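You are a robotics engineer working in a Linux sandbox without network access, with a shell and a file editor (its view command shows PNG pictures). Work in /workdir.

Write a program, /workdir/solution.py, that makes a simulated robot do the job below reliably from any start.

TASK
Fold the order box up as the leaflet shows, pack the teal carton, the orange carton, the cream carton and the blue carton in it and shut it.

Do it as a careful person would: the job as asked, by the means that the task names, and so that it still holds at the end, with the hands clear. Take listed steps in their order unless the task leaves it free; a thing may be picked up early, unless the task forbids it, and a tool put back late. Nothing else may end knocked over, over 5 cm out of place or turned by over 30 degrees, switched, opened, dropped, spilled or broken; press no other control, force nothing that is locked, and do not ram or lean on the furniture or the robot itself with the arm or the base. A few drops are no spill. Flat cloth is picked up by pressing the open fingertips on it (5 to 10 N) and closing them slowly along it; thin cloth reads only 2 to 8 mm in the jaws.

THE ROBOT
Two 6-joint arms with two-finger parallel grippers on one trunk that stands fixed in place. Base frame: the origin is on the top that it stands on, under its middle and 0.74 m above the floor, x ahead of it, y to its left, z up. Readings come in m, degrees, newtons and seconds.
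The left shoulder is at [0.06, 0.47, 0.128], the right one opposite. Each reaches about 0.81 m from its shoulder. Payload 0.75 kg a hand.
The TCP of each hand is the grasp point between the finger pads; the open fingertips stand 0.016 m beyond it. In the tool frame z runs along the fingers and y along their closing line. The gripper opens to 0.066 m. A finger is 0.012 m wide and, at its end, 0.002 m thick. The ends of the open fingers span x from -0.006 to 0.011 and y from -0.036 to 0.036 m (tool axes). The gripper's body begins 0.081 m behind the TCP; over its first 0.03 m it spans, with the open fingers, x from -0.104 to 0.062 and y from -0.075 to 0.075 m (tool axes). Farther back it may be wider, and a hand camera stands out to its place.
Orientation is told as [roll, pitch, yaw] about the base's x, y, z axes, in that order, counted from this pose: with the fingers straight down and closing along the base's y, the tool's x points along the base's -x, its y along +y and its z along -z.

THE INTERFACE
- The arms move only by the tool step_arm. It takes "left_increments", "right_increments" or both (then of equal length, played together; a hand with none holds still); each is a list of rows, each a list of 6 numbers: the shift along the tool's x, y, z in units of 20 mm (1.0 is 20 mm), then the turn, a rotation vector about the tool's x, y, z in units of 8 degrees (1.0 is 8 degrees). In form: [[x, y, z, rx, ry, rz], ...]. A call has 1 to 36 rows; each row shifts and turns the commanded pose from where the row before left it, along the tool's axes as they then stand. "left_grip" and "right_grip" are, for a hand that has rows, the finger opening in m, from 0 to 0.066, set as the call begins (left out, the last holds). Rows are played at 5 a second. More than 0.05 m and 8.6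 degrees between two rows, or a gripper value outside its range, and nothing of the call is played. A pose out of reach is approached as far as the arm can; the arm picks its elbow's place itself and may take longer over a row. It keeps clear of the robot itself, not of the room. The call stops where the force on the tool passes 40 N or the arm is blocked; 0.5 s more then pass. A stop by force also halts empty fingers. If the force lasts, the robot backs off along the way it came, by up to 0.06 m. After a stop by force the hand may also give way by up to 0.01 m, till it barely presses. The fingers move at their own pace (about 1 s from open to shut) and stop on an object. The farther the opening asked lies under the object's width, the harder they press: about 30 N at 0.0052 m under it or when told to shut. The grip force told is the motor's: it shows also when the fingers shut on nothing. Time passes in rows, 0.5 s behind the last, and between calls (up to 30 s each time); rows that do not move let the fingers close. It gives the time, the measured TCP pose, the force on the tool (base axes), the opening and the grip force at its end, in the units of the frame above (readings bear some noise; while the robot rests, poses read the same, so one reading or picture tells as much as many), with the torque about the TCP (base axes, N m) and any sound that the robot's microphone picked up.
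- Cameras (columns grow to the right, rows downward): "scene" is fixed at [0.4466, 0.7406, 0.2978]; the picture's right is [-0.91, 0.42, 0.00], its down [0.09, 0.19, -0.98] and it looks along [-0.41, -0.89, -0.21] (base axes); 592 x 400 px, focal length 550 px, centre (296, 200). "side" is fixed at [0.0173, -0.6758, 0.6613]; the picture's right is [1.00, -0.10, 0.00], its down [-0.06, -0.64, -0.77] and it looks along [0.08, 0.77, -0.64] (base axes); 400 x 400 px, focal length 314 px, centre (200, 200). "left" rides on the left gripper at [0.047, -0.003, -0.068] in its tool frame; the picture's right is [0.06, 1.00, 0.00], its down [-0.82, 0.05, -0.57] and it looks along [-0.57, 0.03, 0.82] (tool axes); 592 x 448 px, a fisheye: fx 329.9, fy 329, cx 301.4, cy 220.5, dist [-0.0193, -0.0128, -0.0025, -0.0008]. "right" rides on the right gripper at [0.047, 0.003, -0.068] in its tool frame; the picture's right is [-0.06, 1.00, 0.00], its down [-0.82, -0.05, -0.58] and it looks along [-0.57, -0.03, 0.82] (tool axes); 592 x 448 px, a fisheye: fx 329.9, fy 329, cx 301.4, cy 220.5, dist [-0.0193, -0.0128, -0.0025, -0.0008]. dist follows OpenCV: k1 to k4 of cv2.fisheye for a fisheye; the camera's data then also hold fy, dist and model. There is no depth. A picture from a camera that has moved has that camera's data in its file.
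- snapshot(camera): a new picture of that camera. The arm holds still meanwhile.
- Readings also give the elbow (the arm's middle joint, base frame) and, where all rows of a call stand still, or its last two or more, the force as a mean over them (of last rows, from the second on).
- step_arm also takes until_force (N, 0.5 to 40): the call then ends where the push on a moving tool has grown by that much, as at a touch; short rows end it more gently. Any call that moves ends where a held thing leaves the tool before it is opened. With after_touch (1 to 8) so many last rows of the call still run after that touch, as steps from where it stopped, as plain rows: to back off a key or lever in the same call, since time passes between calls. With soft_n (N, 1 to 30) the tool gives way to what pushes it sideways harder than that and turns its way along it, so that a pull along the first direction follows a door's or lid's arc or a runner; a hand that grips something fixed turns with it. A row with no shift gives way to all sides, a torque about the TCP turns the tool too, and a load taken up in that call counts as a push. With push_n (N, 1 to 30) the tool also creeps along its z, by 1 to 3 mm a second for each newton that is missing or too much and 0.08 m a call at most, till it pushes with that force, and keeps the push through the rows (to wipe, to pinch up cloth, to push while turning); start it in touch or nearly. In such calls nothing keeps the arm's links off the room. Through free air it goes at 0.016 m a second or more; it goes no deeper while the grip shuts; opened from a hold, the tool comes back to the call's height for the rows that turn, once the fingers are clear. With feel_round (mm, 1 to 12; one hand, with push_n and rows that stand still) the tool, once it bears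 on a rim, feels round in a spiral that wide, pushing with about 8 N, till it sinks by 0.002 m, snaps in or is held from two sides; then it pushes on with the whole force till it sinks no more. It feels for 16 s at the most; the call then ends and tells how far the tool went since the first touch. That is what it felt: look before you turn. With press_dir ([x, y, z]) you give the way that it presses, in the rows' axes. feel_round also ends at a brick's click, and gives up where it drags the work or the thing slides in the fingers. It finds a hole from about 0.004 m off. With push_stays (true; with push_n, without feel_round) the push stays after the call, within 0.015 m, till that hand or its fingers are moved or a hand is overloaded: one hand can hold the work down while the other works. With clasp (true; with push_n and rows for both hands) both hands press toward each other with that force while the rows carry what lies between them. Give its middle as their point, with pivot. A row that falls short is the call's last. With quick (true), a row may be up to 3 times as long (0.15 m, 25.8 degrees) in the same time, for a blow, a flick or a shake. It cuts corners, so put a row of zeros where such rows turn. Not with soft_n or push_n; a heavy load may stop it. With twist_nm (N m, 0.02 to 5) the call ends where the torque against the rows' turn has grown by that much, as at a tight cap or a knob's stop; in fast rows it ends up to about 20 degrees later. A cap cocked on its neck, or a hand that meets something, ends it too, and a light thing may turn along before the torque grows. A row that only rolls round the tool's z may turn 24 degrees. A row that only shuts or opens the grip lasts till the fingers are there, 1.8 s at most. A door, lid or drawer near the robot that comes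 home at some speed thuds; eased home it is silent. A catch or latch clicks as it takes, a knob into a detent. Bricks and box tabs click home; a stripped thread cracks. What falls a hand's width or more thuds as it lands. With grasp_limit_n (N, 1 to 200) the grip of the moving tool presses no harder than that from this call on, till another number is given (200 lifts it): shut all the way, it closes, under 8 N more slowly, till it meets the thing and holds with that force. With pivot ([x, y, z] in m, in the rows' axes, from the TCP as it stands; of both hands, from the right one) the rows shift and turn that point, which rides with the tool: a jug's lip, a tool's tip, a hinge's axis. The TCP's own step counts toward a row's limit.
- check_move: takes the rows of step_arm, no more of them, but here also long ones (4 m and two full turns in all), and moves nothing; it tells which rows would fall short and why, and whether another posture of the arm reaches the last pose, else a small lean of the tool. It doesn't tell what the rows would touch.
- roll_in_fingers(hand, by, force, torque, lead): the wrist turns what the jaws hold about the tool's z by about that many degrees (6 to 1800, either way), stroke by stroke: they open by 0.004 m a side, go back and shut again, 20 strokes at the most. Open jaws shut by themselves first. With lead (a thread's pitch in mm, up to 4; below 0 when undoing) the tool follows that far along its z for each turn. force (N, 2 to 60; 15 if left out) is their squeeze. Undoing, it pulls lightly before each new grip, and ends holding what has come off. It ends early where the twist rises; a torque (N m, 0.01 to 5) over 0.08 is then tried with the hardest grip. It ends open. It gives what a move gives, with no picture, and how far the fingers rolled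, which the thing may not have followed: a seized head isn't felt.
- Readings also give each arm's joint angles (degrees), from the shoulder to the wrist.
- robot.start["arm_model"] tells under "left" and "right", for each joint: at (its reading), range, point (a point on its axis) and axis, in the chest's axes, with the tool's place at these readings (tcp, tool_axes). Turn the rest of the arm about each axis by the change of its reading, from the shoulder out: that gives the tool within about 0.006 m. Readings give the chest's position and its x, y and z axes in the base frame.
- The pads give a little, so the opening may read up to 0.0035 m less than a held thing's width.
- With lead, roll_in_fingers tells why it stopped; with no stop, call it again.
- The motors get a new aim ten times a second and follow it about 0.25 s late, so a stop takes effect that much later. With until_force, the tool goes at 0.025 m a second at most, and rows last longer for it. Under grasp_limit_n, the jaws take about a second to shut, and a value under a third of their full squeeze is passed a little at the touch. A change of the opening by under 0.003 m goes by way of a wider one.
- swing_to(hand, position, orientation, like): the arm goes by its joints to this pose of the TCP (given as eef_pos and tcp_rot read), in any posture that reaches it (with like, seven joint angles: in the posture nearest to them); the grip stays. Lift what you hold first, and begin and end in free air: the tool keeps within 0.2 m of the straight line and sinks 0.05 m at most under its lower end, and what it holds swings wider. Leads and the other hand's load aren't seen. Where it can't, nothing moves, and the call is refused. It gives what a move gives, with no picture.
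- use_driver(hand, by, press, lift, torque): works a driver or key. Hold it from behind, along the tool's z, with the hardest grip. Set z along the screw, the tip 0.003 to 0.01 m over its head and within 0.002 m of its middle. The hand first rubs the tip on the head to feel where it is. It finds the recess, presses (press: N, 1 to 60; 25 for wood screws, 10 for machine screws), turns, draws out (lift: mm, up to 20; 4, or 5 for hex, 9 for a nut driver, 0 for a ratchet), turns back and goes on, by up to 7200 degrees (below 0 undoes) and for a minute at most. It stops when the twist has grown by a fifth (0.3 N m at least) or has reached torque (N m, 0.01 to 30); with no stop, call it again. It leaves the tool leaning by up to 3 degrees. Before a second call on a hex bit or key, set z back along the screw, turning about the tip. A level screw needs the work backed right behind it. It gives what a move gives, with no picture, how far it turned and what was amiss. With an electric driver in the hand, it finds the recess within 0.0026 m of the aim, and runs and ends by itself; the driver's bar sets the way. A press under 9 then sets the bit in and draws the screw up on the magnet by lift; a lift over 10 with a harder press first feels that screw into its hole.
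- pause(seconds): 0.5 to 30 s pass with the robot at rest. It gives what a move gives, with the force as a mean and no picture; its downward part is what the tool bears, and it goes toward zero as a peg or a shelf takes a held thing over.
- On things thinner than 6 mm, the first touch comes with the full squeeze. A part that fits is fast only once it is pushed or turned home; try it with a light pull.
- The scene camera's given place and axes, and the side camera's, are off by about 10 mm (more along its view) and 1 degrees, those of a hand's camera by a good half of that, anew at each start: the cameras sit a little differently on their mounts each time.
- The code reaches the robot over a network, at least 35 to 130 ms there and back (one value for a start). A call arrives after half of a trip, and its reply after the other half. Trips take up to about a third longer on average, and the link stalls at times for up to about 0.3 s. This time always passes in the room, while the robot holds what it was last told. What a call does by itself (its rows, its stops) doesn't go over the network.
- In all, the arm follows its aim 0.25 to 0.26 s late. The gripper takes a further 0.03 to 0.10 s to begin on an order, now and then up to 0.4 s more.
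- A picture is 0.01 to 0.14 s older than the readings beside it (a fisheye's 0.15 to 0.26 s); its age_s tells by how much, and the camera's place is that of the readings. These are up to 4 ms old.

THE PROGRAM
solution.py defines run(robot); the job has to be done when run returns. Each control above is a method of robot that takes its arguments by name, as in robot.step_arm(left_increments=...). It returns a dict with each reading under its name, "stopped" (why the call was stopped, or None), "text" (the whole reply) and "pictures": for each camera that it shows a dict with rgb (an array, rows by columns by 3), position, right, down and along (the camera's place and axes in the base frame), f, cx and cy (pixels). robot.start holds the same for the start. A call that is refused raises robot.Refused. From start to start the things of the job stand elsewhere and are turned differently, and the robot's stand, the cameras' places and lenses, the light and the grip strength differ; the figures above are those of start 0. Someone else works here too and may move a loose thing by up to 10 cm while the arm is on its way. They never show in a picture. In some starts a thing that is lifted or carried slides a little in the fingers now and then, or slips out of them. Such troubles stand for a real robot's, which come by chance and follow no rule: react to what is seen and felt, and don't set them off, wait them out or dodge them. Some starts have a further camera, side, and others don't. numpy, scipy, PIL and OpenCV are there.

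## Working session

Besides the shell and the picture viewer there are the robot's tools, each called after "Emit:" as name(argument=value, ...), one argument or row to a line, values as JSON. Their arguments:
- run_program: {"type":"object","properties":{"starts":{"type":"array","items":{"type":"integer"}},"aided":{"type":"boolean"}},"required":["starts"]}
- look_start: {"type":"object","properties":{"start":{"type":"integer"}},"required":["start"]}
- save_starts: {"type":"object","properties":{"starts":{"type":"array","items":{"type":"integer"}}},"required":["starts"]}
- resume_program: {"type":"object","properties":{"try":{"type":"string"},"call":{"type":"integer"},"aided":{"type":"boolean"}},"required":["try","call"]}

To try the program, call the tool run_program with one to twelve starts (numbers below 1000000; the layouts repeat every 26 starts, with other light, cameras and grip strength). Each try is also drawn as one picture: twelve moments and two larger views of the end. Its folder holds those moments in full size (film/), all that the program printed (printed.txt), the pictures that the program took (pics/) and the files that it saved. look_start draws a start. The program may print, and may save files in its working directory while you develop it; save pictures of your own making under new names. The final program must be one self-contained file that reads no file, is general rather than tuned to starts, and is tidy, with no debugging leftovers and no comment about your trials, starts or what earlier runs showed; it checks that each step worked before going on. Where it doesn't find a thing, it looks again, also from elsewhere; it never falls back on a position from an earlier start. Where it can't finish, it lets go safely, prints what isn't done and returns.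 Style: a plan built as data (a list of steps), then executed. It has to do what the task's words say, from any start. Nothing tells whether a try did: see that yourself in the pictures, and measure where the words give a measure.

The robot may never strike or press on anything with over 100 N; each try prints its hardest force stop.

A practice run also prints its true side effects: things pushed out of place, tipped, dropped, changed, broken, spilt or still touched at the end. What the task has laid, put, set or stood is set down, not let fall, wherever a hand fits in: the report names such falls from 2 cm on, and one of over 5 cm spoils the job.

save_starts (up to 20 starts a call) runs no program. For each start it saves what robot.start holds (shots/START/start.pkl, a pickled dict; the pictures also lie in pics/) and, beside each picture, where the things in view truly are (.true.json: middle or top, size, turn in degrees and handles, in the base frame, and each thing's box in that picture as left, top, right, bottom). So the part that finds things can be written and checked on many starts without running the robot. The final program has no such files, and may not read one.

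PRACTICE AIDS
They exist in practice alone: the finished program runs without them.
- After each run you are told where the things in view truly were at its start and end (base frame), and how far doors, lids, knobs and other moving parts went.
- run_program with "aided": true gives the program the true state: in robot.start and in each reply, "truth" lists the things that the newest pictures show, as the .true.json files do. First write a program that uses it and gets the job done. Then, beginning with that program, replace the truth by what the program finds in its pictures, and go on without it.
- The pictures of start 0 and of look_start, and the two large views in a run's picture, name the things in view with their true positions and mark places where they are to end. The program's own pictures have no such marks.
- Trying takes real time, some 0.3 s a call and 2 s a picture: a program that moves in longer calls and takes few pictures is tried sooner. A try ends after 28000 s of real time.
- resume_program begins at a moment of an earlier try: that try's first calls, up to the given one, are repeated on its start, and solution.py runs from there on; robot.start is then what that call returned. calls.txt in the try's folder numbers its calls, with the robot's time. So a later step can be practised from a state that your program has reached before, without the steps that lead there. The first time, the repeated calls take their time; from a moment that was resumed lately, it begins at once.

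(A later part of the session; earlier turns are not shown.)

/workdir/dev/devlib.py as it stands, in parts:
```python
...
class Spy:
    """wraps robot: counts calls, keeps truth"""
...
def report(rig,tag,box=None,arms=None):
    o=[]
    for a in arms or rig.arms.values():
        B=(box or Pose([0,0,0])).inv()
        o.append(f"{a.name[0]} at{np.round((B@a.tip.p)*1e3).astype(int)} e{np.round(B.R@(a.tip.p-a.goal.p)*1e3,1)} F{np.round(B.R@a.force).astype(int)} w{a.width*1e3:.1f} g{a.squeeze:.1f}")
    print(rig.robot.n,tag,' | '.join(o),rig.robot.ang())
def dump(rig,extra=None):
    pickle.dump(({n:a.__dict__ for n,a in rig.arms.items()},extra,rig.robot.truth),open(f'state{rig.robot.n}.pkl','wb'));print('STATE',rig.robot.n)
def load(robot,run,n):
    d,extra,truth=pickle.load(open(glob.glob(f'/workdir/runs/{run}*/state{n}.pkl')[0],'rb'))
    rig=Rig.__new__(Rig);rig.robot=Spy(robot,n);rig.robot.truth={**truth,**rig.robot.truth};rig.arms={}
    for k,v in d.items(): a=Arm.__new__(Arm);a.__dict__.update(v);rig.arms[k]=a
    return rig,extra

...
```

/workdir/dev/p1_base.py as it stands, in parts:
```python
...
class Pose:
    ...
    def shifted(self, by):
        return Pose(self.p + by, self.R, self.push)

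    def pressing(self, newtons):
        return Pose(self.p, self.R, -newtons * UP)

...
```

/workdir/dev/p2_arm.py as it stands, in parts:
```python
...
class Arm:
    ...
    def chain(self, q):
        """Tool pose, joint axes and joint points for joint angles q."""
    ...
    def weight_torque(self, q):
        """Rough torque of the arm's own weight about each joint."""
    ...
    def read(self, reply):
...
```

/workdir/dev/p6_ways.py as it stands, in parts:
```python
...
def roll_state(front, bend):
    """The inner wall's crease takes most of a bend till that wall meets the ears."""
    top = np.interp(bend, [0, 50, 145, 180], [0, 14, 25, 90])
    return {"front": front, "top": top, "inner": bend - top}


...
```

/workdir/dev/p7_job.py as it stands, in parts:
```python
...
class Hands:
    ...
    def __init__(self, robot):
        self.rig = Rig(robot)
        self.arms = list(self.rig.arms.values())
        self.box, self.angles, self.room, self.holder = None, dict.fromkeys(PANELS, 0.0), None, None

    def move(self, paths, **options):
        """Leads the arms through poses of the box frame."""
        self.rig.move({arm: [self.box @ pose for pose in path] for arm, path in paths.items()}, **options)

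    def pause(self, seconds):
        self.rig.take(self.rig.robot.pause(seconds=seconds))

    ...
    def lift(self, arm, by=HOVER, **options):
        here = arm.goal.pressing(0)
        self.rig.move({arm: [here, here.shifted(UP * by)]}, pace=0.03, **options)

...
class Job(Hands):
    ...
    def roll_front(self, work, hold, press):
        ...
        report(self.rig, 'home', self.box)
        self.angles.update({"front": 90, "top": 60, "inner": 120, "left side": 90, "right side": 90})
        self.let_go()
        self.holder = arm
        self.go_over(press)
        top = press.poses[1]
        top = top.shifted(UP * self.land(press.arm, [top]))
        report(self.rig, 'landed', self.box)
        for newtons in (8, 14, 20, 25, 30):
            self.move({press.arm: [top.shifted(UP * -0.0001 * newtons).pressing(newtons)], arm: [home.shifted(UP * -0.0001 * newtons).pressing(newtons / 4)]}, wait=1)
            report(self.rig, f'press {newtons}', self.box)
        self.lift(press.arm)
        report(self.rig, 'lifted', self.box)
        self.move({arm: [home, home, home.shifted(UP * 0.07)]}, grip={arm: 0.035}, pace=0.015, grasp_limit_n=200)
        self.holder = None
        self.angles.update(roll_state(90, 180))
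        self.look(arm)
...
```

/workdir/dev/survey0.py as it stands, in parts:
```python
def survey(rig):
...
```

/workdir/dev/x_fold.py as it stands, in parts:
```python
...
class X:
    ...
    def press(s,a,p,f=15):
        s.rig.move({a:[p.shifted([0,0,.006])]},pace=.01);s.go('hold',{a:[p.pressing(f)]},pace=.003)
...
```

```bash
cd /workdir && cut -c1-300 runs/045_start24/printed.txt | head -90
```

```text
   shift [307. 189.] 162 -> [260. 180.] 110 5
   use room 20 l c0 [-98   0  28] z[ 0.  0. -1.] x[0. 1. 0.] q5 67
   use room 19 l c2 [  30 -190   48] z[ 0.   0.3 -0.9] x[-1. -0. -0.] q5 54 || r c9 [  0 100   3] z[ 0.4 -0.3 -0.9] x[-0.5 -0.9 -0. ] q5 36 || r c7 [-78 -66  54] z[ 0.6 -0.3 -0.8] x[-0.4 -0.9 -0. ] q5 39
184 roll (90, 34, 60, 0.036, 10, 0.047) l at[ 31 -60  53] e[ 0.7 -5.5  2.6] F[-7 -8  4] w46.4 g0.1 box [0.266, 0.183, 0.002] 110.0 t0 lbe=85 ls=87? lfe=90 fw=90 wt=33 iw=56 rbe=85 rs=90 rfe=90
185 roll (90, 42, 72, 0.035, 5, 0.042) l at[ 30 -58  42] e[ 0.2 -2.8  2.1] F[-5 -6  4] w42.4 g0.1 box [0.266, 0.183, 0.002] 110.0 t0 lbe=85 ls=87? lfe=90 fw=90 wt=44 iw=67 rbe=85 rs=90 rfe=90
186 roll (90, 45, 90, 0.034, 2, 0.035) l at[ 30 -58  33] e[-0.1  1.   1.9] F[-4 -1  6] w35.6 g0.9 box [0.266, 0.183, 0.002] 110.0 t0 lbe=85 ls=87? lfe=90 fw=90 wt=47 iw=83 rbe=85 rs=90 rfe=90
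187 roll (90, 48, 107, 0.033, 0, 0.025) l at[ 30 -62  27] e[0.4 1.1 2. ] F[-1 -1  8] w25.1 g1.5 box [0.266, 0.183, 0.002] 110.0 t0 lbe=85 ls=87? lfe=89 fw=88 wt=46 iw=104 rbe=85 rs=90 rfe=90
  !! 188 ['stopped in row 1 (left hand): the held thing left the tool; the commanded pose is now the measured one']
189 roll (90, 55, 120, 0.032, 0, 0.012) l at[ 29 -69  24] e[-0.7 -1.8  1.8] F[ 3  2 -1] w12.1 g15.0 box [0.268, 0.183, 0.002] 110.0 t0 lbe=85 ls=87? lfe=90 fw=91 wt=46 iw=125 rbe=85 rs=90 rfe=90
190 home l at[ 28 -70  24] e[-2.4 -1.2  3.3] F[5 6 0] w11.6 g13.4 | r at[  1 105   3] e[ 1.5  4.9 -0.6] F[ 3 -1 13] w0.0 g22.7 box [0.269, 0.183, 0.002] 110.0 t0 lbe=85 ls=87? lfe=90 fw=91 wt=47 iw=125 rbe=85 rs=90 rfe=90
193 landed l at[ 27 -73  25] e[-2.8 -4.8  3.4] F[1 0 0] w8.2 g17.4 | r at[-83 -73  55] e[-5.1 -6.6  2.1] F[ 3 -6  6] w0.0 g23.1 box [0.27, 0.184, 0.003] 109.0 t1 lbe=85 ls=88 lfe=90 fw=91 wt=59 iw=121 rbe=85 rs=90 rfe=90
194 press 8 l at[ 27 -73  24] e[-3.1 -4.4  4.1] F[-2  0  3] w8.2 g17.9 | r at[-83 -72  54] e[-5.2 -6.2  0.5] F[-1  0 10] w0.0 g23.0 box [0.27, 0.184, 0.002] 109.0 t0 lbe=85 ls=88 lfe=90 fw=91 wt=59 iw=120 rbe=85 rs=90 rfe=90
195 press 14 l at[ 27 -73  24] e[-3.  -4.3  3.9] F[-3  0  7] w8.2 g17.9 | r at[-83 -72  54] e[-5.1 -5.9  1.2] F[ 3 -4 13] w0.0 g22.9 box [0.27, 0.184, 0.002] 109.0 t0 lbe=85 ls=88 lfe=90 fw=90 wt=60 iw=120 rbe=85 rs=90 rfe=90
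196 press 20 l at[ 27 -73  24] e[-3.  -4.2  4.5] F[-3 -2  6] w8.2 g17.8 | r at[-83 -71  54] e[-4.9 -5.3  1. ] F[ 6 -7 20] w0.0 g23.7 box [0.27, 0.184, 0.002] 109.0 t0 lbe=85 ls=88 lfe=90 fw=90 wt=60 iw=119 rbe=85 rs=90 rfe=90
197 press 25 l at[ 27 -73  23] e[-3.1 -4.2  4.6] F[-5 -3  7] w8.3 g18.5 | r at[-83 -71  53] e[-5.  -5.3  1.4] F[-6  7 22] w0.0 g22.7 box [0.27, 0.184, 0.002] 109.0 t0 lbe=85 ls=88 lfe=90 fw=90 wt=64 iw=116 rbe=85 rs=90 rfe=90
198 press 30 l at[ 27 -73  23] e[-3.2 -4.3  4.4] F[-4 -2  8] w8.5 g18.1 | r at[-83 -70  53] e[-4.8 -4.5  1. ] F[ 5 -6 30] w0.0 g23.0 box [0.27, 0.184, 0.002] 109.0 t0 lbe=85 ls=88 lfe=90 fw=90 wt=70 iw=110 rbe=85 rs=90 rfe=90
199 lifted l at[ 27 -73  22] e[-2.9 -4.1  4.2] F[-3 -2 10] w8.5 g18.4 | r at[-82 -71 108] e[-4.2 -4.7 -8.3] F[ 0 -1 -5] w0.0 g23.2 box [0.269, 0.184, 0.002] 109.0 t0 lbe=85 ls=88 lfe=90 fw=90 wt=72 iw=108 rbe=85 rs=90 rfe=90
## 201 FAILED roll the inner wall into its slots the inner wall has not caught box [0.264, 0.181, 0.002] 110.0 t0 lbe=84 ls=89 lfe=87 fw=52 wt=38 iw=72 rbe=85 rs=90 rfe=89
STATE 201
Traceback (most recent call last):
  File "solution.py", line 8, in run
    script(j,7)
    ~~~~~~^^^^^
  File "solution.py", line 5, in script
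    j.go(plan[first:last],charts[first:last])
    ~~~~^^^^^^^^^^^^^^^^^^^^^^^^^^^^^^^^^^^^^
  File "/workdir/dev/devlib.py", line 65, in go
    s.bring(chart);s.step=step.words;getattr(s,step.action)(*s.choose(chart.task),**step.settings);s.after(step);s.say(step.words);s.save()
                                     ~~~~~~~~~~~~~~~~~~~~~~^^^^^^^^^^^^^^^^^^^^^^^^^^^^^^^^^^^^^^^
  File "/workdir/dev/p7_job.py", line 319, in roll_front
    raise Trouble("the inner wall has not caught")
devlib.Trouble: the inner wall has not caught
```

```bash
cd /workdir && python3 - <<'E'
import pickle,numpy as np
np.set_printoptions(precision=2,suppress=True,linewidth=200)
L=pickle.load(open('runs/045_start24/log.pkl','rb'))
for n,d in L:
  if n>=178:
    print(n,' | '.join(f"{k[0]} F{np.round(v['F']).astype(int)} dq{np.degrees(v['qc']-v['q'])} e{v['e']*1e3}" for k,v in d.items()))
E
tail -26 runs/045_start24/calls.txt | tr '\n' ';'
```

```text
178 l F[ 6 -2  2] dq[-0.36 -0.81 -0.02  0.12 -0.13 -0.37] e[-0.14  1.2  -0.37] | r F[-1 -6  4] dq[-0.18 -0.   -0.39  0.09 -0.02  0.09] e[-4.47  0.38  3.1 ]
179 l F[ 5 -2  2] dq[-0.35 -0.8  -0.03  0.12 -0.12 -0.31] e[-0.19  1.25 -0.42] | r F[ 0 -2 18] dq[-0.21  1.99  1.34  0.2   1.5  -0.01] e[-4.64  0.45 -0.73]
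180 l F[-10   5  -1] dq[  -2.95  -51.1    35.84  -12.99   -0.91 -110.76] e[ 160.44 -124.51 -112.08] | r F[-1 -3 18] dq[-0.29  1.98  1.35  0.48  1.44 -0.24] e[-4.93  0.34 -0.8 ]
182 l F[13 -3 -2] dq[ 0.64 -1.65  0.23  0.39  0.24  0.43] e[ 2.36  2.4  -3.27] | r F[ 0 -2 20] dq[-0.29  1.99  1.33  0.48  1.45 -0.29] e[-4.93  0.28 -0.8 ]
183 l F[10 -4  0] dq[ 0.93 -1.61  0.63  0.29 -0.52  0.42] e[ 3.25  2.52 -0.97] | r F[ 0 -1 19] dq[-0.29  1.97  1.44  0.53  1.31 -0.28] e[-4.8   0.36 -0.56]
184 l F[ 9 -4  4] dq[ 1.14 -0.81  0.41 -0.18 -0.11  0.69] e[4.97 2.51 2.56] | r F[ 0  0 19] dq[-0.29  1.97  1.43  0.53  1.31 -0.29] e[-4.85  0.36 -0.56]
185 l F[ 7 -3  4] dq[ 0.83 -1.    0.57 -0.4  -0.53  0.89] e[2.54 1.1  2.07] | r F[ 0  0 19] dq[-0.29  1.97  1.43  0.53  1.31 -0.29] e[-4.85  0.36 -0.56]
186 l F[ 3 -3  6] dq[ 0.19 -0.05  0.24 -0.34 -0.41  0.14] e[-0.89 -0.47  1.94] | r F[-1  1 18] dq[-0.29  1.97  1.43  0.53  1.31 -0.29] e[-4.85  0.36 -0.56]
187 l F[ 1 -1  8] dq[ 0.25  0.21 -0.11 -0.42 -0.03  0.51] e[-1.17 -0.04  2.  ] | r F[ 0  0 19] dq[-0.29  1.97  1.43  0.53  1.26 -0.29] e[-4.87  0.19 -0.65]
188 l F[-2  1 -1] dq[-0.41 -0.13 -0.64 -0.03 -0.52 -0.57] e[-0.16  0.44  1.72] | r F[0 5 1] dq[-0.28  2.    1.41  0.52  1.66 -0.39] e[-4.64  1.4   0.28]
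189 l F[-3  2 -1] dq[-0.25 -0.11 -0.65 -0.02  0.   -0.  ] e[ 1.94 -0.1   1.84] | r F[ 0  3 13] dq[-0.22  1.95  1.59  0.06  0.89 -0.11] e[-5.12 -0.23 -0.6 ]
190 l F[-8  3  0] dq[-0.43  0.04 -0.51 -0.21 -0.01  0.09] e[ 1.91 -1.88  3.33] | r F[ 0  3 13] dq[-0.2   1.96  1.58  0.    0.89 -0.04] e[-5.13 -0.27 -0.6 ]
191 l F[-3  2  0] dq[-0.34  0.03 -0.47  0.13  0.25 -0.04] e[ 3.84 -1.59  3.46] | r F[ 0  1 -6] dq[-0.12 -1.25 -0.35  0.13 -0.21 -0.45] e[-3.15  3.31  6.93]
192 l F[ 0  0 -1] dq[-0.35  0.03 -0.45  0.32  0.43 -0.09] e[ 4.75 -1.75  3.53] | r F[ -8 -13   0] dq[ 22.18  -5.65   5.35 -24.31   2.54  38.41] e[189.65 -22.22  15.7 ]
193 l F[-1  1  0] dq[-0.21  0.01 -0.45  0.36  0.45 -0.1 ] e[ 5.46 -1.01  3.43] | r F[4 5 6] dq[ 0.3  -0.22 -0.44  0.05  0.63 -0.05] e[ 7.94 -2.62  2.13]
194 l F[ 1 -2  3] dq[-0.2   0.26  0.63  0.16  0.41  0.02] e[ 5.23 -1.48  4.08] | r F[ 0 -1 10] dq[ 0.29  0.75  0.15 -0.68  1.4   0.65] e[ 7.6  -2.84  0.49]
195 l F[ 1 -3  7] dq[-0.22  0.46  0.55  0.18  0.62 -0.06] e[ 5.06 -1.37  3.88] | r F[ 3  4 13] dq[ 0.27  1.66  0.97 -0.75  1.51  0.24] e[ 7.26 -2.81  1.21]
196 l F[ 3 -3  6] dq[-0.23  0.65  0.68  0.17  0.51 -0.07] e[ 5.01 -1.42  4.48] | r F[ 4  8 20] dq[ 0.22  2.72  1.18 -1.21  2.35  0.23] e[ 6.64 -2.84  1.  ]
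197 l F[ 4 -4  7] dq[-0.21  0.81  0.68  0.12  0.61 -0.04] e[ 5.03 -1.47  4.58] | r F[-4 -8 22] dq[ 0.18  3.49  1.81 -1.1   2.57 -0.19] e[ 6.66 -2.93  1.36]
198 l F[ 3 -3  8] dq[-0.24  0.84  0.82  0.15  0.58 -0.08] e[ 5.1  -1.62  4.43] | r F[ 4  7 30] dq[ 0.21  4.24  2.26 -1.74  2.81  0.4 ] e[ 5.79 -2.98  0.99]
199 l F[ 2 -2 10] dq[-0.24  0.84  0.76  0.14  0.58 -0.03] e[ 4.84 -1.4   4.16] | r F[ 0  0 -5] dq[ 0.19 -2.27 -1.02 -0.08  0.12  0.49] e[ 5.84 -2.43 -8.32]
200 l F[ 0  1 -5] dq[-0.2  -0.54 -0.65  0.37  0.22 -0.19] e[3.93 0.73 3.75] | r F[ 0  0 -6] dq[ 0.19 -2.26 -0.77 -0.05 -0.16  0.47] e[ 5.75 -2.29 -6.84]
176 367.5 s swing_to;177 369.6 s swing_to;178 371.8 s step_arm;179 373.0 s step_arm;180 375.2 s swing_to;181 375.3 s snapshot;182 377.3 s step_arm;183 380.9 s step_arm;184 382.1 s step_arm;185 383.1 s step_arm;186 384.1 s step_arm;187 385.0 s step_arm;188 386.4 s step_arm;189 387.2 s step_arm;190 389.1 s step_arm;191 390.9 s step_arm;192 392.2 s swing_to;193 393.8 s step_arm;194 395.0 s step_arm;195 396.0 s step_arm;196 397.0 s step_arm;197 397.9 s step_arm;198 398.9 s step_arm;199 401.1 s step_arm;200 403.3 s step_arm;201 403.4 s snapshot;
```

```bash
cd /workdir && python3 - <<'E'
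import sys; sys.path.insert(0,'dev')
from devlib import *
d,extra,truth=pickle.load(open('runs/045_start24/state201.pkl','rb'))
for k,v in d.items():
    print(k,np.degrees(v['friction']),np.degrees(v['bias']),'play',np.degrees(v['errors'][18:24]))
    for w,b in v['trailing']: print('   ',w,np.degrees(b))
for run in ('041','045'):
  L=pickle.load(open(f'runs/{run}_start24/log.pkl','rb'))
  for k in d:
    a=Arm.__new__(Arm);a.__dict__.update(d[k]);rows=[];last=None
    for n,x in L:
        v=x[k];dq=np.degrees(v['qc']-v['q']+SAG*a.weight_torque(v['q']))
        if np.abs(dq).max()<2.5 and not np.any(v['push']) and a.chain(v['q'])[0].p[2]>.075 and (last is None or np.any(v['qc']!=last)): rows.append(np.r_[v['way'],dq,v['e']*1e3])
        last=v['qc']
    rows=np.array(rows);print(run,k,len(rows),'rms e',np.sqrt((rows[:,12:]**2).mean(0)))
    for i in range(6): print('   j',i,*(f"way{w:+d}: {rows[rows[:,i]==w,6+i].mean():.2f}±{rows[rows[:,i]==w,6+i].std():.2f} n{(rows[:,i]==w).sum()}" for w in(1,-1) if (rows[:,i]==w).any()))
E
```

```text
left [ 0.34  0.36  0.47  0.19 -0.01  0.4 ] [-0.11 -0.23 -0.01  0.08 -0.02 -0.15] play [ 0.03 -0.   -0.    0.01 -0.03  0.04]
    [ 1.  1. -1.  0.  1. -1.] [ 0.04  0.29 -0.48 -0.03 -0.37 -0.77]
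    [-1.  1.  1.  1. -1. -1.] [-0.58 -0.32  0.67  0.11  0.16 -0.68]
    [-1.  1.  1.  1. -1. -1.] [-0.62 -0.12  0.33  0.25  0.3  -0.5 ]
    [ 1. -1. -1. -1.  1.  1.] [ 0.26 -0.71 -0.37 -0.02  0.12  0.28]
    [ 1. -1.  1. -1. -1. -1.] [ 0.4  -0.35  0.33 -0.17 -0.18 -0.31]
    [-1.  1. -1.  1.  1. -1.] [-0.25  0.32 -0.43  0.79 -0.33 -0.73]
    [ 1.  1. -1.  1.  1.  1.] [ 0.2   0.07 -0.6   0.11  0.12  0.34]
right [0.3  0.45 0.41 0.16 0.07 0.33] [-0.06 -0.32 -0.1   0.13 -0.17 -0.08] play [-0.01  0.   -0.   -0.06 -0.02 -0.06]
    [ 1.  1.  1.  0. -1. -1.] [ 0.23  0.2   0.32  0.08 -0.18 -0.57]
    [ 1.  1. -1.  1. -1.  1.] [ 0.28 -0.11 -0.69  0.16  0.26  0.37]
    [ 1. -1.  1.  1. -1. -1.] [ 0.32 -0.99  0.16  0.17 -0.24 -0.14]
    [-1. -1. -1.  1.  1.  1.] [-0.57 -0.93 -0.38  0.52 -0.6   0.01]
    [ 1.  1. -1. -1.  1. -1.] [ 0.06  0.12 -0.55  0.03  0.06 -0.39]
    [-1. -1.  1.  1. -1. -1.] [-0.27 -0.49  0.21  0.67 -0.77 -0.62]
    [-1.  1. -1.  1.  1.  1.] [-0.24  0.04 -0.32  0.02 -0.    0.39]
041 left 23 rms e [1.2  1.9  3.52]
   j 0 way+1: 0.37±0.36 n6 way-1: -0.32±0.16 n17
   j 1 way+1: 0.50±0.00 n1 way-1: -0.85±0.29 n22
   j 2 way+1: 0.32±0.15 n7 way-1: -0.67±0.31 n16
   j 3 way+1: 0.22±0.22 n15 way-1: -0.04±0.32 n8
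   j 4 way+1: 0.18±0.25 n19 way-1: -0.17±0.13 n4
   j 5 way+1: 0.23±0.36 n10 way-1: -0.28±0.33 n13
041 right 13 rms e [1.41 1.12 5.44]
   j 0 way+1: 0.15±0.14 n7 way-1: -0.16±0.07 n6
   j 1 way+1: 0.06±0.00 n1 way-1: -1.15±0.49 n12
   j 2 way+1: 0.19±0.03 n3 way-1: -0.53±0.38 n10
   j 3 way+1: 0.07±0.15 n7 way-1: 0.01±0.12 n6
   j 4 way+1: 0.12±0.22 n12 way-1: -0.21±0.00 n1
   j 5 way+1: 0.22±0.15 n7 way-1: -0.32±0.33 n6
045 left 5 rms e [2.28 1.29 2.87]
   j 0 way+1: 0.55±0.38 n2 way-1: -0.37±0.14 n3
   j 1 way-1: -0.76±0.41 n5
   j 2 way+1: 0.71±0.26 n2 way-1: -0.48±0.20 n3
   j 3 way+1: 0.23±0.00 n1 way-1: 0.12±0.16 n4
   j 4 way+1: 0.13±0.22 n4 way-1: -0.52±0.00 n1
   j 5 way+1: 0.12±0.30 n2 way-1: -0.29±0.08 n3
045 right 3 rms e [3.83 2.38 6.29]
   j 0 way+1: -0.12±0.00 n1 way-1: -0.07±0.26 n2
   j 1 way-1: -0.81±0.50 n3
   j 2 way+1: 0.25±0.00 n1 way-1: -0.22±0.33 n2
   j 3 way-1: -0.02±0.11 n3
   j 4 way+1: 0.00±0.15 n3
   j 5 way+1: 0.37±0.12 n2 way-1: -0.45±0.00 n1
```

```bash
cd /workdir && python3 - <<'E'
s=open('dev/p7_job.py').read()
old=s[s.index("        for newtons in (8, 14, 20, 25, 30):"):s.index("        self.holder = None\n        self.angles.update(roll_state(90, 180))")]
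new='''        self.move({press.arm: [top.shifted(UP * -0.002).pressing(27)], arm: [home.shifted(UP * -0.002).pressing(6)]}, wait=1)
        report(self.rig, 'press', self.box)
        for limit in (10, 6):
            self.move({arm: [home.shifted(UP * -0.002).pressing(6)] * 3}, grip={arm: 0.0}, grasp_limit_n=limit)
            report(self.rig, f'limit {limit}', self.box)
        self.move({press.arm: [top.shifted(UP * -0.0035).pressing(30)]}, wait=1)
        report(self.rig, 'press', self.box)
        self.move({arm: [home] * 2}, grip={arm: 0.016}, grasp_limit_n=200)
        report(self.rig, 'open', self.box)
        self.pause(2)
        report(self.rig, 'wait', self.box)
        self.lift(press.arm)
        report(self.rig, 'lifted', self.box)
        self.move({arm: [home, home, home.shifted(UP * 0.07)]}, grip={arm: 0.035}, pace=0.015)
'''
s=s.replace(old,new)
open('dev/p7_job.py','w').write(s)
E
```

```text
(no output)
```

Emit:
resume_program(
  try="041_start24",
  call=167,
  aided=true,
)

```text
start 24: the program crashed; ended at 441 s after 51 calls; force stops 0; side effects: order lid is still touched; picture: runs/046_start24/film.png
truly, at the start (base frame, m): order box middle [0.165, 0.116, 0.002], turned -100.0 degrees; teal carton middle [0.073, -0.147, 0.014], turned -93.0 degrees; order box inside top [0.167, 0.116, 0.003], turned -100.0 degrees; orange carton middle [0.064, -0.226, 0.013], turned -99.0 degrees; cream carton middle [0.165, -0.157, 0.013], turned -99.0 degrees; blue carton middle [0.156, -0.237, 0.014], turned -93.0 degrees; order box left back ear middle [0.28, 0.218, 0.002], turned to 0.0 degrees (shut 90.0, open 0.0); order box left lid wing middle [0.37, 0.191, 0.002], turned to 0.0 degrees (shut 90.0, open 0.0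); order box left side middle [0.186, 0.235, 0.002], turned to 0.0 degrees (shut 90.0, open 0.0); order box left front ear middle [0.09, 0.252, 0.002], turned to -0.0 degrees (shut 90.0, open 0.0); order box lid middle [0.348, 0.084, 0.002], turned to 0.0 degrees (shut 90.0, open 0.0); order box back wall middle [0.259, 0.099, 0.002], turned to -0.0 degrees (shut 90.0, open 0.0)
truly, at the end (base frame, m): order box middle [0.341, 0.203, 0.002], turned 150.0 degrees; teal carton middle [0.073, -0.147, 0.014], turned -93.0 degrees; order box inside top [0.34, 0.201, 0.003], turned 150.0 degrees; orange carton middle [0.064, -0.226, 0.013], turned -99.0 degrees; cream carton middle [0.165, -0.157, 0.013], turned -99.0 degrees; blue carton middle [0.156, -0.237, 0.014], turned -93.0 degrees; order box left lid wing middle [0.341, -0.016, 0.003], turned to 4.3 degrees (shut 90.0, open 0.0); order box lid middle [0.247, 0.042, 0.002], turned to 0.0 degrees (shut 90.0, open 0.0); order box right lid wing middle [0.151, 0.094, 0.002], turned to 0.3 degrees (shut 90.0, open 0.0); order box lid flap middle [0.204, -0.033, 0.002], turned to 0.3 degrees (shut 90.0, open 0.0); order box back wall middle [0.293, 0.12, 0.002], turned to -0.0 degrees (shut 90.0, open 0.0); order box left back ear middle [0.366, 0.107, 0.026], turned to 84.8 degrees (shut 90.0, open 0.0); order box right back ear middle [0.245, 0.177, 0.025], turned to 84.8 degrees (shut 90.0, open 0.0); order box left side middle [0.425, 0.154, 0.026], turned to 89.2 degrees (shut 90.0, open 0.0); order box right side middle [0.257, 0.251, 0.026], turned to 90.3 degrees (shut 90.0, open 0.0); order box leaflet middle [0.589, 0.004, 0.133], turned -105.0 degrees
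truly, parts that move: order box left back ear turns from 90 (shut) to 0 (open) degrees: 0 at the start, 0 to 84.8 on the way, 84.8 at the end; order box left lid wing turns from 90 (shut) to 0 (open) degrees: 0 at the start, 0 to 4.3 on the way, 4.3 at the end; order box left side turns from 90 (shut) to 0 (open) degrees: 0 at the start, 0 to 89.2 on the way, 89.2 at the end; order box left front ear turns from 90 (shut) to 0 (open) degrees: -0 at the start, -0 to 90.2 on the way, 89.6 at the end; order box lid turns from 90 (shut) to 0 (open) degrees: 0 at the start, 0 to 0.1 on the way, 0 at the end; order box back wall turns from 90 (shut) to 0 (open) degrees: -0 at the start, -0.6 to -0 on the way, -0 at the end; order box inner wall turns from 90 (shut) to 0 (open) degrees: 27.1 at the start, 27.1 to 126 on the way, 93.2 at the end; order box right back ear turns from 90 (shut) to 0 (open) degrees: 84.8 at the start, 84.8 to 84.8 on the way, 84.8 at the end
 || l c8 [ 18 190   3] z[-0.7  0.  -0.7] x[ 0.  1. -0.] q5 34
  !! 218 ['stopped in row 14 (right hand): the arm was blocked; the commanded pose is now the measured one']
## 218 FAILED fold the left wing up a move was cut short: stopped in row 14 (right hand): the arm was blocked; the commanded pose is now the measured one box [0.341, 0.203, 0.002] 150.0 t0 lbe=85 llw=4 ls=89 lfe=90? fw=89? wt=86? iw=93? rbe=85 rs=90 rfe=90?
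STATE 218
Traceback (most recent call last):
  File "solution.py", line 8, in run
    script(j,7)
    ~~~~~~^^^^^
  File "solution.py", line 5, in script
    j.go(plan[first:last],charts[first:last])
    ~~~~^^^^^^^^^^^^^^^^^^^^^^^^^^^^^^^^^^^^^
  File "/workdir/dev/devlib.py", line 65, in go
    s.bring(chart);s.step=step.words;getattr(s,step.action)(*s.choose(chart.task),**step.settings);s.after(step);s.say(step.words);s.save()
                                     ~~~~~~~~~~~~~~~~~~~~~~^^^^^^^^^^^^^^^^^^^^^^^^^^^^^^^^^^^^^^^
  File "/workdir/dev/p7_job.py", line 218, in fold_panel
    self.prise_up(name, work, hold, **style)
    ~~~~~~~~~~~~~^^^^^^^^^^^^^^^^^^^^^^^^^^^
  File "/workdir/dev/p7_job.py", line 198, in prise_up
    self.prise(work, **style)
    ~~~~~~~~~~^^^^^^^^^^^^^^^
  File "/workdir/dev/p7_job.py", line 185, in prise
    self.move({arm: [self.box.inv() @ arm.goal] * 4 + arc}, pace=0.008, wait=2, grip={arm: 0.0}, grasp_limit_n=squeeze)
    ~~~~~~~~~^^^^^^^^^^^^^^^^^^^^^^^^^^^^^^^^^^^^^^^^^^^^^^^^^^^^^^^^^^^^^^^^^^^^^^^^^^^^^^^^^^^^^^^^^^^^^^^^^^^^^^^^^^
  File "/workdir/dev/p7_job.py", line 15, in move
    self.rig.move({arm: [self.box @ pose for pose in path] for arm, path in paths.items()}, **options)
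    ~~~~~~~~~~~~~^^^^^^^^^^^^^^^^^^^^^^^^^^^^^^^^^^^^^^^^^^^^^^^^^^^^^^^^^^^^^^^^^^^^^^^^^^^^^^^^^^^^^
  File "/workdir/dev/p2_arm.py", line 193, in move
    self.play({arm: plan[first:first + 34] for arm, plan in plans.items()}, grip or {}, options)
    ~~~~~~~~~^^^^^^^^^^^^^^^^^^^^^^^^^^^^^^^^^^^^^^^^^^^^^^^^^^^^^^^^^^^^^^^^^^^^^^^^^^^^^^^^^^^
  File "/workdir/dev/p2_arm.py", line 217, in play
    raise Trouble(f"a move was cut short: {reply['stopped'] or 'out of reach'}")
devlib.Trouble: a move was cut short: stopped in row 14 (right hand): the arm was blocked; the commanded pose is now the measured one
```

```bash
cd /workdir && cut -c1-300 runs/046_start24/printed.txt | head -90
```

```text
   shift [307. 189.] 162 -> [260. 180.] 110 5
   use room 20 l c0 [-98   0  28] z[ 0.  0. -1.] x[0. 1. 0.] q5 67
   use room 19 l c2 [  30 -190   48] z[ 0.   0.3 -0.9] x[-1. -0. -0.] q5 54 || r c9 [  0 100   3] z[ 0.4 -0.3 -0.9] x[-0.5 -0.9 -0. ] q5 36 || r c7 [-78 -66  54] z[ 0.6 -0.3 -0.8] x[-0.4 -0.9 -0. ] q5 39
184 roll (90, 34, 60, 0.036, 10, 0.047) l at[ 31 -60  53] e[ 1.  -5.3  2.5] F[-7 -8  3] w46.5 g0.0 box [0.265, 0.183, 0.002] 110.0 t0 lbe=85 ls=87? lfe=90 fw=90 wt=33 iw=56 rbe=85 rs=90 rfe=90
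185 roll (90, 42, 72, 0.035, 5, 0.042) l at[ 30 -58  42] e[ 0.3 -2.9  2. ] F[-6 -6  4] w41.5 g0.1 box [0.265, 0.183, 0.002] 110.0 t0 lbe=85 ls=87? lfe=90 fw=90 wt=40 iw=73 rbe=85 rs=90 rfe=90
186 roll (90, 45, 90, 0.034, 2, 0.035) l at[ 30 -58  34] e[-0.3  0.9  2.6] F[-1 -1  8] w34.7 g0.0 box [0.265, 0.183, 0.002] 110.0 t0 lbe=85 ls=87? lfe=90 fw=90 wt=39 iw=91 rbe=85 rs=90 rfe=90
187 roll (90, 48, 107, 0.033, 0, 0.025) l at[ 30 -62  27] e[0.2 1.5 2. ] F[-2 -1  8] w25.1 g1.8 box [0.265, 0.183, 0.002] 110.0 t0 lbe=85 ls=87? lfe=89 fw=88 wt=38 iw=111 rbe=85 rs=90 rfe=90
188 roll (90, 55, 120, 0.032, 0, 0.012) l at[ 30 -67  25] e[-0.1  0.8  3.3] F[9 6 8] w13.3 g11.1 box [0.265, 0.183, 0.002] 110.0 t0 lbe=85 ls=87? lfe=90 fw=90 wt=42 iw=126 rbe=85 rs=90 rfe=90
189 home l at[ 30 -68  23] e[-0.1  0.6  2.2] F[7 6 8] w9.9 g13.3 | r at[  2 104   4] e[ 1.9  4.3 -0.7] F[ 4 -2 20] w0.0 g23.9 box [0.265, 0.183, 0.002] 110.0 t0 lbe=85 ls=87? lfe=90 fw=91 wt=52 iw=123 rbe=85 rs=90 rfe=90
192 landed l at[ 29 -70  23] e[-1.  -1.7  1.4] F[4 3 4] w8.3 g14.1 | r at[-82 -71  55] e[-3.8 -4.7  2.2] F[ 2 -3  6] w0.0 g22.8 box [0.266, 0.183, 0.002] 109.0 t0 lbe=85 ls=88 lfe=90 fw=90 wt=59 iw=120 rbe=85 rs=90 rfe=90
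193 press l at[ 29 -70  21] e[-1.3 -1.5  1.4] F[-3  0 10] w8.8 g16.2 | r at[-81 -70  52] e[-3.4 -3.6 -0.7] F[ 3 -4 27] w0.0 g23.7 box [0.266, 0.183, 0.002] 109.0 t0 lbe=85 ls=89 lfe=90 fw=90 wt=78 iw=102 rbe=85 rs=90 rfe=90
  !! 194 ['heard: click, click']
194 limit 10 l at[ 29 -70  20] e[-0.9 -1.2  0.8] F[-4  0  9] w8.8 g10.6 | r at[-81 -69  51] e[-3.5 -3.5 -1.5] F[ 3 -4 29] w0.0 g22.8 box [0.266, 0.183, 0.002] 109.0 t0 lbe=85 ls=89 lfe=90 fw=90 wt=81 iw=100 rbe=85 rs=90 rfe=90
195 limit 6 l at[ 29 -70  20] e[-1.1 -1.4  0.6] F[-6 -2  9] w9.1 g6.6 | r at[-82 -69  51] e[-3.5 -3.2 -1.9] F[ 3 -4 29] w0.0 g23.4 box [0.266, 0.183, 0.002] 109.0 t0 lbe=85 ls=89 lfe=90 fw=90 wt=84 iw=96 rbe=85 rs=90 rfe=90
196 press l at[ 29 -70  19] e[-0.8 -1.2  0.2] F[-6 -2  8] w9.1 g7.4 | r at[-81 -69  51] e[-3.  -3.1 -0.4] F[  7 -10  36] w0.0 g23.7 box [0.266, 0.183, 0.002] 109.0 t0 lbe=85 ls=89 lfe=90 fw=90 wt=87 iw=94 rbe=85 rs=90 rfe=90
197 open l at[ 32 -69  20] e[ 2.3 -0.3 -1.5] F[ 1  0 -7] w16.1 g0.1 | r at[-81 -69  51] e[-3.1 -2.8 -0.7] F[  7 -10  35] w0.0 g23.3 box [0.266, 0.183, 0.002] 109.0 t0 lbe=85 ls=89 lfe=90 fw=90 wt=88 iw=92 rbe=85 rs=90 rfe=90
198 wait l at[ 32 -69  20] e[ 1.6 -0.7 -0.7] F[-1 -1 -5] w16.1 g0.0 | r at[-81 -69  50] e[-3.2 -2.9 -1.2] F[ 5 -7 35] w0.0 g23.0 box [0.266, 0.183, 0.002] 109.0 t0 lbe=85 ls=89 lfe=90 fw=90 wt=89 iw=91 rbe=85 rs=90 rfe=90
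199 lifted l at[ 31 -70  21] e[ 1.2 -1.3 -0.3] F[ 1 -1 -4] w16.1 g0.0 | r at[-83 -70 107] e[-4.5 -4.5 -9.3] F[ 5 -6 -3] w0.0 g23.0 box [0.266, 0.183, 0.002] 109.0 t0 lbe=85 ls=89 lfe=90 fw=89 wt=88 iw=91 rbe=85 rs=90 rfe=90
## 201 roll the inner wall into its slots box [0.266, 0.183, 0.002] 109.0 t0 lbe=85 ls=89 lfe=90 fw=89 wt=88 iw=91 rbe=85 rs=90 rfe=90
STATE 201
   shift [262. 183.] 109 -> [340. 200.] 150 4
   use room 20 l c0 [  0 -68  25] z[ 0.  0. -1.] x[ 1. -0.  0.] q5 57
   use room 17 r c0 [-102  190    4] z[ 0.1  0.  -1. ] x[-0.  1. -0.] q5 74 || l c8 [ 18 190   3] z[-0.7  0.  -0.7] x[ 0.  1. -0.] q5 34
  !! 218 ['stopped in row 14 (right hand): the arm was blocked; the commanded pose is now the measured one']
## 218 FAILED fold the left wing up a move was cut short: stopped in row 14 (right hand): the arm was blocked; the commanded pose is now the measured one box [0.341, 0.203, 0.002] 150.0 t0 lbe=85 llw=4 ls=89 lfe=90? fw=89? wt=86? iw=93? rbe=85 rs=90 rfe=90?
STATE 218
Traceback (most recent call last):
  File "solution.py", line 8, in run
    script(j,7)
    ~~~~~~^^^^^
  File "solution.py", line 5, in script
    j.go(plan[first:last],charts[first:last])
    ~~~~^^^^^^^^^^^^^^^^^^^^^^^^^^^^^^^^^^^^^
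  File "/workdir/dev/devlib.py", line 65, in go
    s.bring(chart);s.step=step.words;getattr(s,step.action)(*s.choose(chart.task),**step.settings);s.after(step);s.say(step.words);s.save()
                                     ~~~~~~~~~~~~~~~~~~~~~~^^^^^^^^^^^^^^^^^^^^^^^^^^^^^^^^^^^^^^^
  File "/workdir/dev/p7_job.py", line 218, in fold_panel
    self.prise_up(name, work, hold, **style)
    ~~~~~~~~~~~~~^^^^^^^^^^^^^^^^^^^^^^^^^^^
  File "/workdir/dev/p7_job.py", line 198, in prise_up
    self.prise(work, **style)
    ~~~~~~~~~~^^^^^^^^^^^^^^^
  File "/workdir/dev/p7_job.py", line 185, in prise
    self.move({arm: [self.box.inv() @ arm.goal] * 4 + arc}, pace=0.008, wait=2, grip={arm: 0.0}, grasp_limit_n=squeeze)
    ~~~~~~~~~^^^^^^^^^^^^^^^^^^^^^^^^^^^^^^^^^^^^^^^^^^^^^^^^^^^^^^^^^^^^^^^^^^^^^^^^^^^^^^^^^^^^^^^^^^^^^^^^^^^^^^^^^^
  File "/workdir/dev/p7_job.py", line 15, in move
    self.rig.move({arm: [self.box @ pose for pose in path] for arm, path in paths.items()}, **options)
    ~~~~~~~~~~~~~^^^^^^^^^^^^^^^^^^^^^^^^^^^^^^^^^^^^^^^^^^^^^^^^^^^^^^^^^^^^^^^^^^^^^^^^^^^^^^^^^^^^^
  File "/workdir/dev/p2_arm.py", line 193, in move
    self.play({arm: plan[first:first + 34] for arm, plan in plans.items()}, grip or {}, options)
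    ~~~~~~~~~^^^^^^^^^^^^^^^^^^^^^^^^^^^^^^^^^^^^^^^^^^^^^^^^^^^^^^^^^^^^^^^^^^^^^^^^^^^^^^^^^^^
  File "/workdir/dev/p2_arm.py", line 217, in play
    raise Trouble(f"a move was cut short: {reply['stopped'] or 'out of reach'}")
devlib.Trouble: a move was cut short: stopped in row 14 (right hand): the arm was blocked; the commanded pose is now the measured one
```

```bash
cd /workdir
python3 - <<'E'
import pickle,numpy as np
np.set_printoptions(precision=2,suppress=True,linewidth=220)
L=pickle.load(open('runs/046_start24/log.pkl','rb'))
for n,d in L:
  if n>=208:
    print(n,' | '.join(f"{k[0]} F{np.round(v['F']).astype(int)} push{np.round(v['push']).astype(int)} dq{np.degrees(v['qc']-v['q'])} e{np.round(v['e']*1e3)} w{v['w']*1e3:.0f} g{v['g']}" for k,v in d.items()))
E
grep -n prise runs/041_start24/printed.txt | cut -c1-250
```

```text
208 l F[-1  0 -5] push[0 0 0] dq[-0.27 -1.31 -1.35 -0.08  0.44  0.03] e[-0.  2. -4.] w30 g0.1 | r F[3 3 2] push[0 0 0] dq[-0.05 -0.64 -0.33 -0.04  0.11  0.08] e[ 0. -1.  0.] w0 g23.9
210 l F[ 2 -2  3] push[0 0 0] dq[ -49.4    -3.17  -15.57 -121.9   107.2    -1.23] e[-146. -212.  -25.] w30 g0.1 | r F[2 2 1] push[0 0 0] dq[-0.04 -0.63 -0.37 -0.04  0.09  0.08] e[-0. -1. -0.] w0 g23.4
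211 l F[1 0 7] push[ 0  0 -1] dq[ 0.21  0.43  0.02 -0.02 -0.2   0.36] e[-1. -1.  4.] w0 g23.2 | r F[3 1 1] push[0 0 0] dq[-0.04 -0.58 -0.38 -0.03  0.1   0.03] e[-0. -1.  0.] w0 g23.2
212 l F[ 4 -5 18] push[  0   0 -23] dq[ 0.22  1.97  1.45  2.22  0.18 -0.35] e[-1. -0. -1.] w0 g23.0 | r F[2 2 0] push[0 0 0] dq[-0.03 -0.56 -0.39 -0.08  0.1   0.04] e[-0. -1.  0.] w0 g23.4
213 l F[ 3 -7 18] push[  0   0 -23] dq[ 0.22  1.98  1.48  1.91  0.2  -0.13] e[-1.  0. -1.] w0 g23.0 | r F[ -8 -14  -1] push[0 0 0] dq[-38.04 -66.23  59.23  -8.71   5.02  23.19] e[  60.  386. -130.] w0 g23.7
215 l F[ 3 -5 18] push[  0   0 -23] dq[ 0.22  1.98  1.53  1.87  0.2  -0.15] e[-1. -0. -1.] w0 g23.3 | r F[0 2 6] push[ 0  0 -1] dq[-0.15 -0.36 -0.17 -0.07 -0.15 -0.22] e[ 2. -1.  1.] w60 g0.0
216 l F[ 3 -5 19] push[  0   0 -23] dq[ 0.21  2.02  1.54  1.84  0.24 -0.17] e[-1. -0. -1.] w0 g22.8 | r F[12 -2 10] push[-12   7  -7] dq[4.67 0.3  0.41 1.99 0.06 0.3 ] e[-1.  1.  0.] w61 g4.3
217 l F[ 2 -5 20] push[  0   0 -23] dq[ 0.2   2.05  1.53  1.67  0.23 -0.01] e[-1.  0. -1.] w0 g22.9 | r F[ 12 -11   8] push[-16  10  -8] dq[6.26 0.33 0.57 2.87 0.13 0.28] e[-2.  1.  0.] w62 g6.3
218 l F[-1  2  2] push[  0   0 -23] dq[-0.1   2.27  1.31  1.24  0.52 -0.  ] e[-3.  1. -0.] w0 g22.7 | r F[-3 -6  0] push[-16  10  -5] dq[ 8.82 -0.43 -1.04 -0.12  0.59  2.11] e[ 9. -5. -8.] w37 g0.0
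4:prise z0=1.1 g4.0 g6.4 N20 at[ 1.88 -1.61  1.28] z[ 0.15 -0.   -0.99] -> g10.4 w53 at[-40.54  -0.49  19.26] box [0.179, 0.127, 0.001] -107.0 t0 ls=23
5:prise z0=0.9 g5.1 g6.3 N17 at[ 1.31 -1.32  1.23] z[ 0.15 -0.   -0.99] -> g10.1 w52 at[-40.53  -0.94  21.86] box [0.179, 0.127, 0.001] -107.0 t0 ls=32
17:prise z0=1.1 g5.0 g6.6 N17 at[ 1.88 -1.23  1.17] z[ 0.16  0.   -0.99] -> g9.2 w52 at[-38.59  -0.25  20.07] box [0.284, 0.115, 0.001] 109.0 t0 lbe=-40 ls=94 lfe=-40 fw=1 rs=24 rfe=1
43:prise z0=0.2 g4.5 g5.6 N19 at[ 0.55 -1.21  0.44] z[ 0.15 -0.   -0.99] -> g8.1 w44 at[-85.63  -0.46  33.27] box [0.312, 0.19, 0.001] 161.0 t0 lbe=85 ls=88 lfe=85 wt=22 iw=22 rbe=85 rs=90 rfe=87
85:    self.prise_up(name, work, hold, **style)
87:  File "/workdir/dev/p7_job.py", line 198, in prise_up
88:    self.prise(work, **style)
90:  File "/workdir/dev/p7_job.py", line 187, in prise
```

View /workdir/runs/046_start24/film.png

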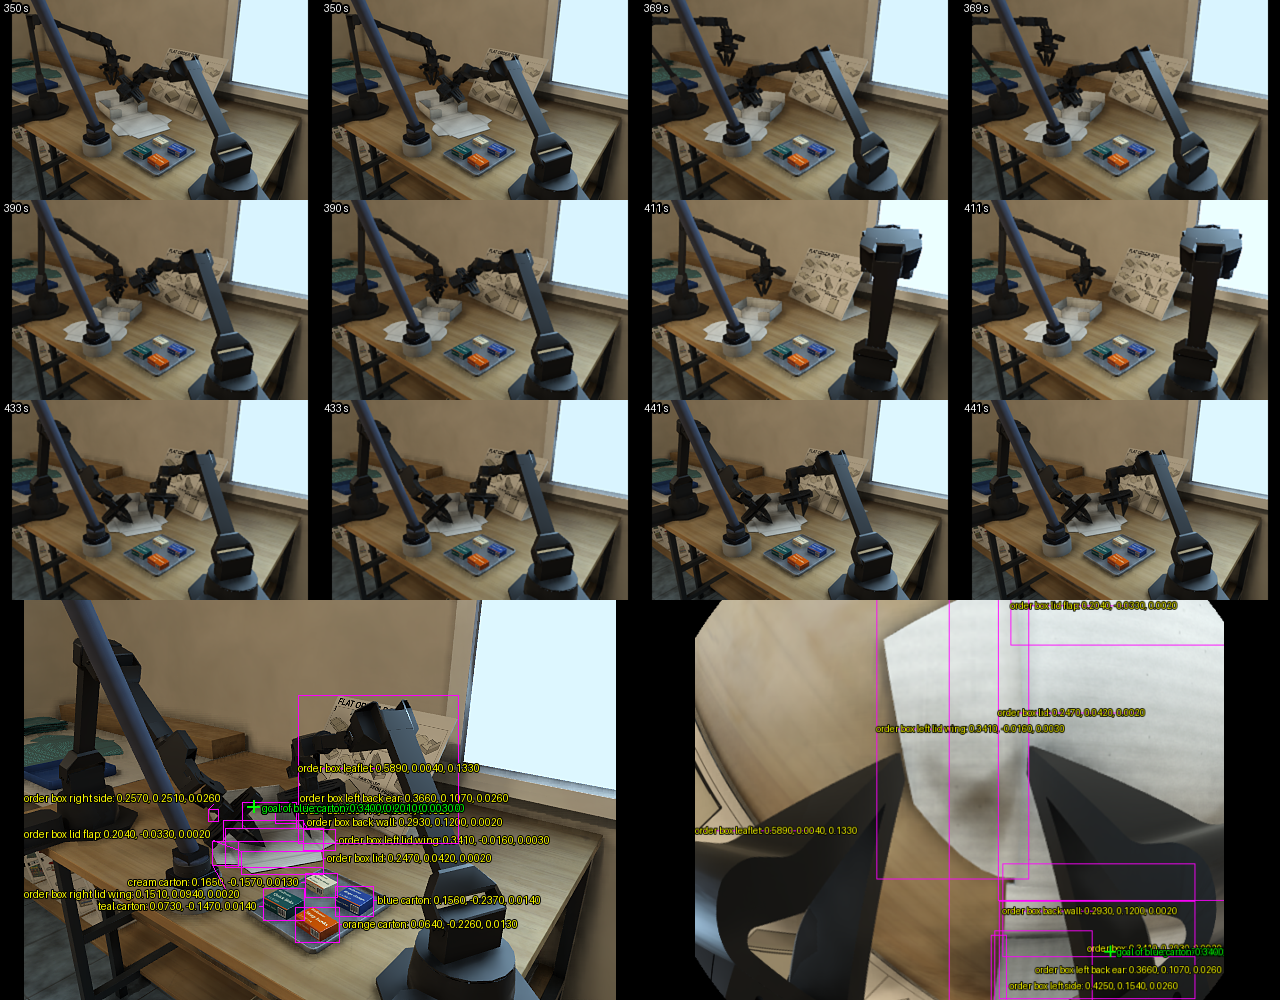

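```bash
cd /workdir
cat > solution.py <<'E'
import sys,time; sys.path.insert(0,'/workdir/dev')
import devlib; from devlib import *
exec(open('/workdir/dev/survey0.py').read())
def run(robot):
    t=time.time();print('begin',time.strftime('%X'))
    rig=Rig(Spy(robot))
    pic=rig.picture;K=[]
    def picture(c):
        p=pic(c);K.append((c,p,copy.deepcopy(rig.arms[c].__dict__),dict(rig.robot.truth)));return p
    rig.picture=picture
    box=survey(rig)
    pickle.dump((K,{n:a.__dict__ for n,a in rig.arms.items()},box),open('survey.pkl','wb'))
    dump(rig,box)
    print('end',time.strftime('%X'),time.time()-t)
E
```

```text
(no output)
```

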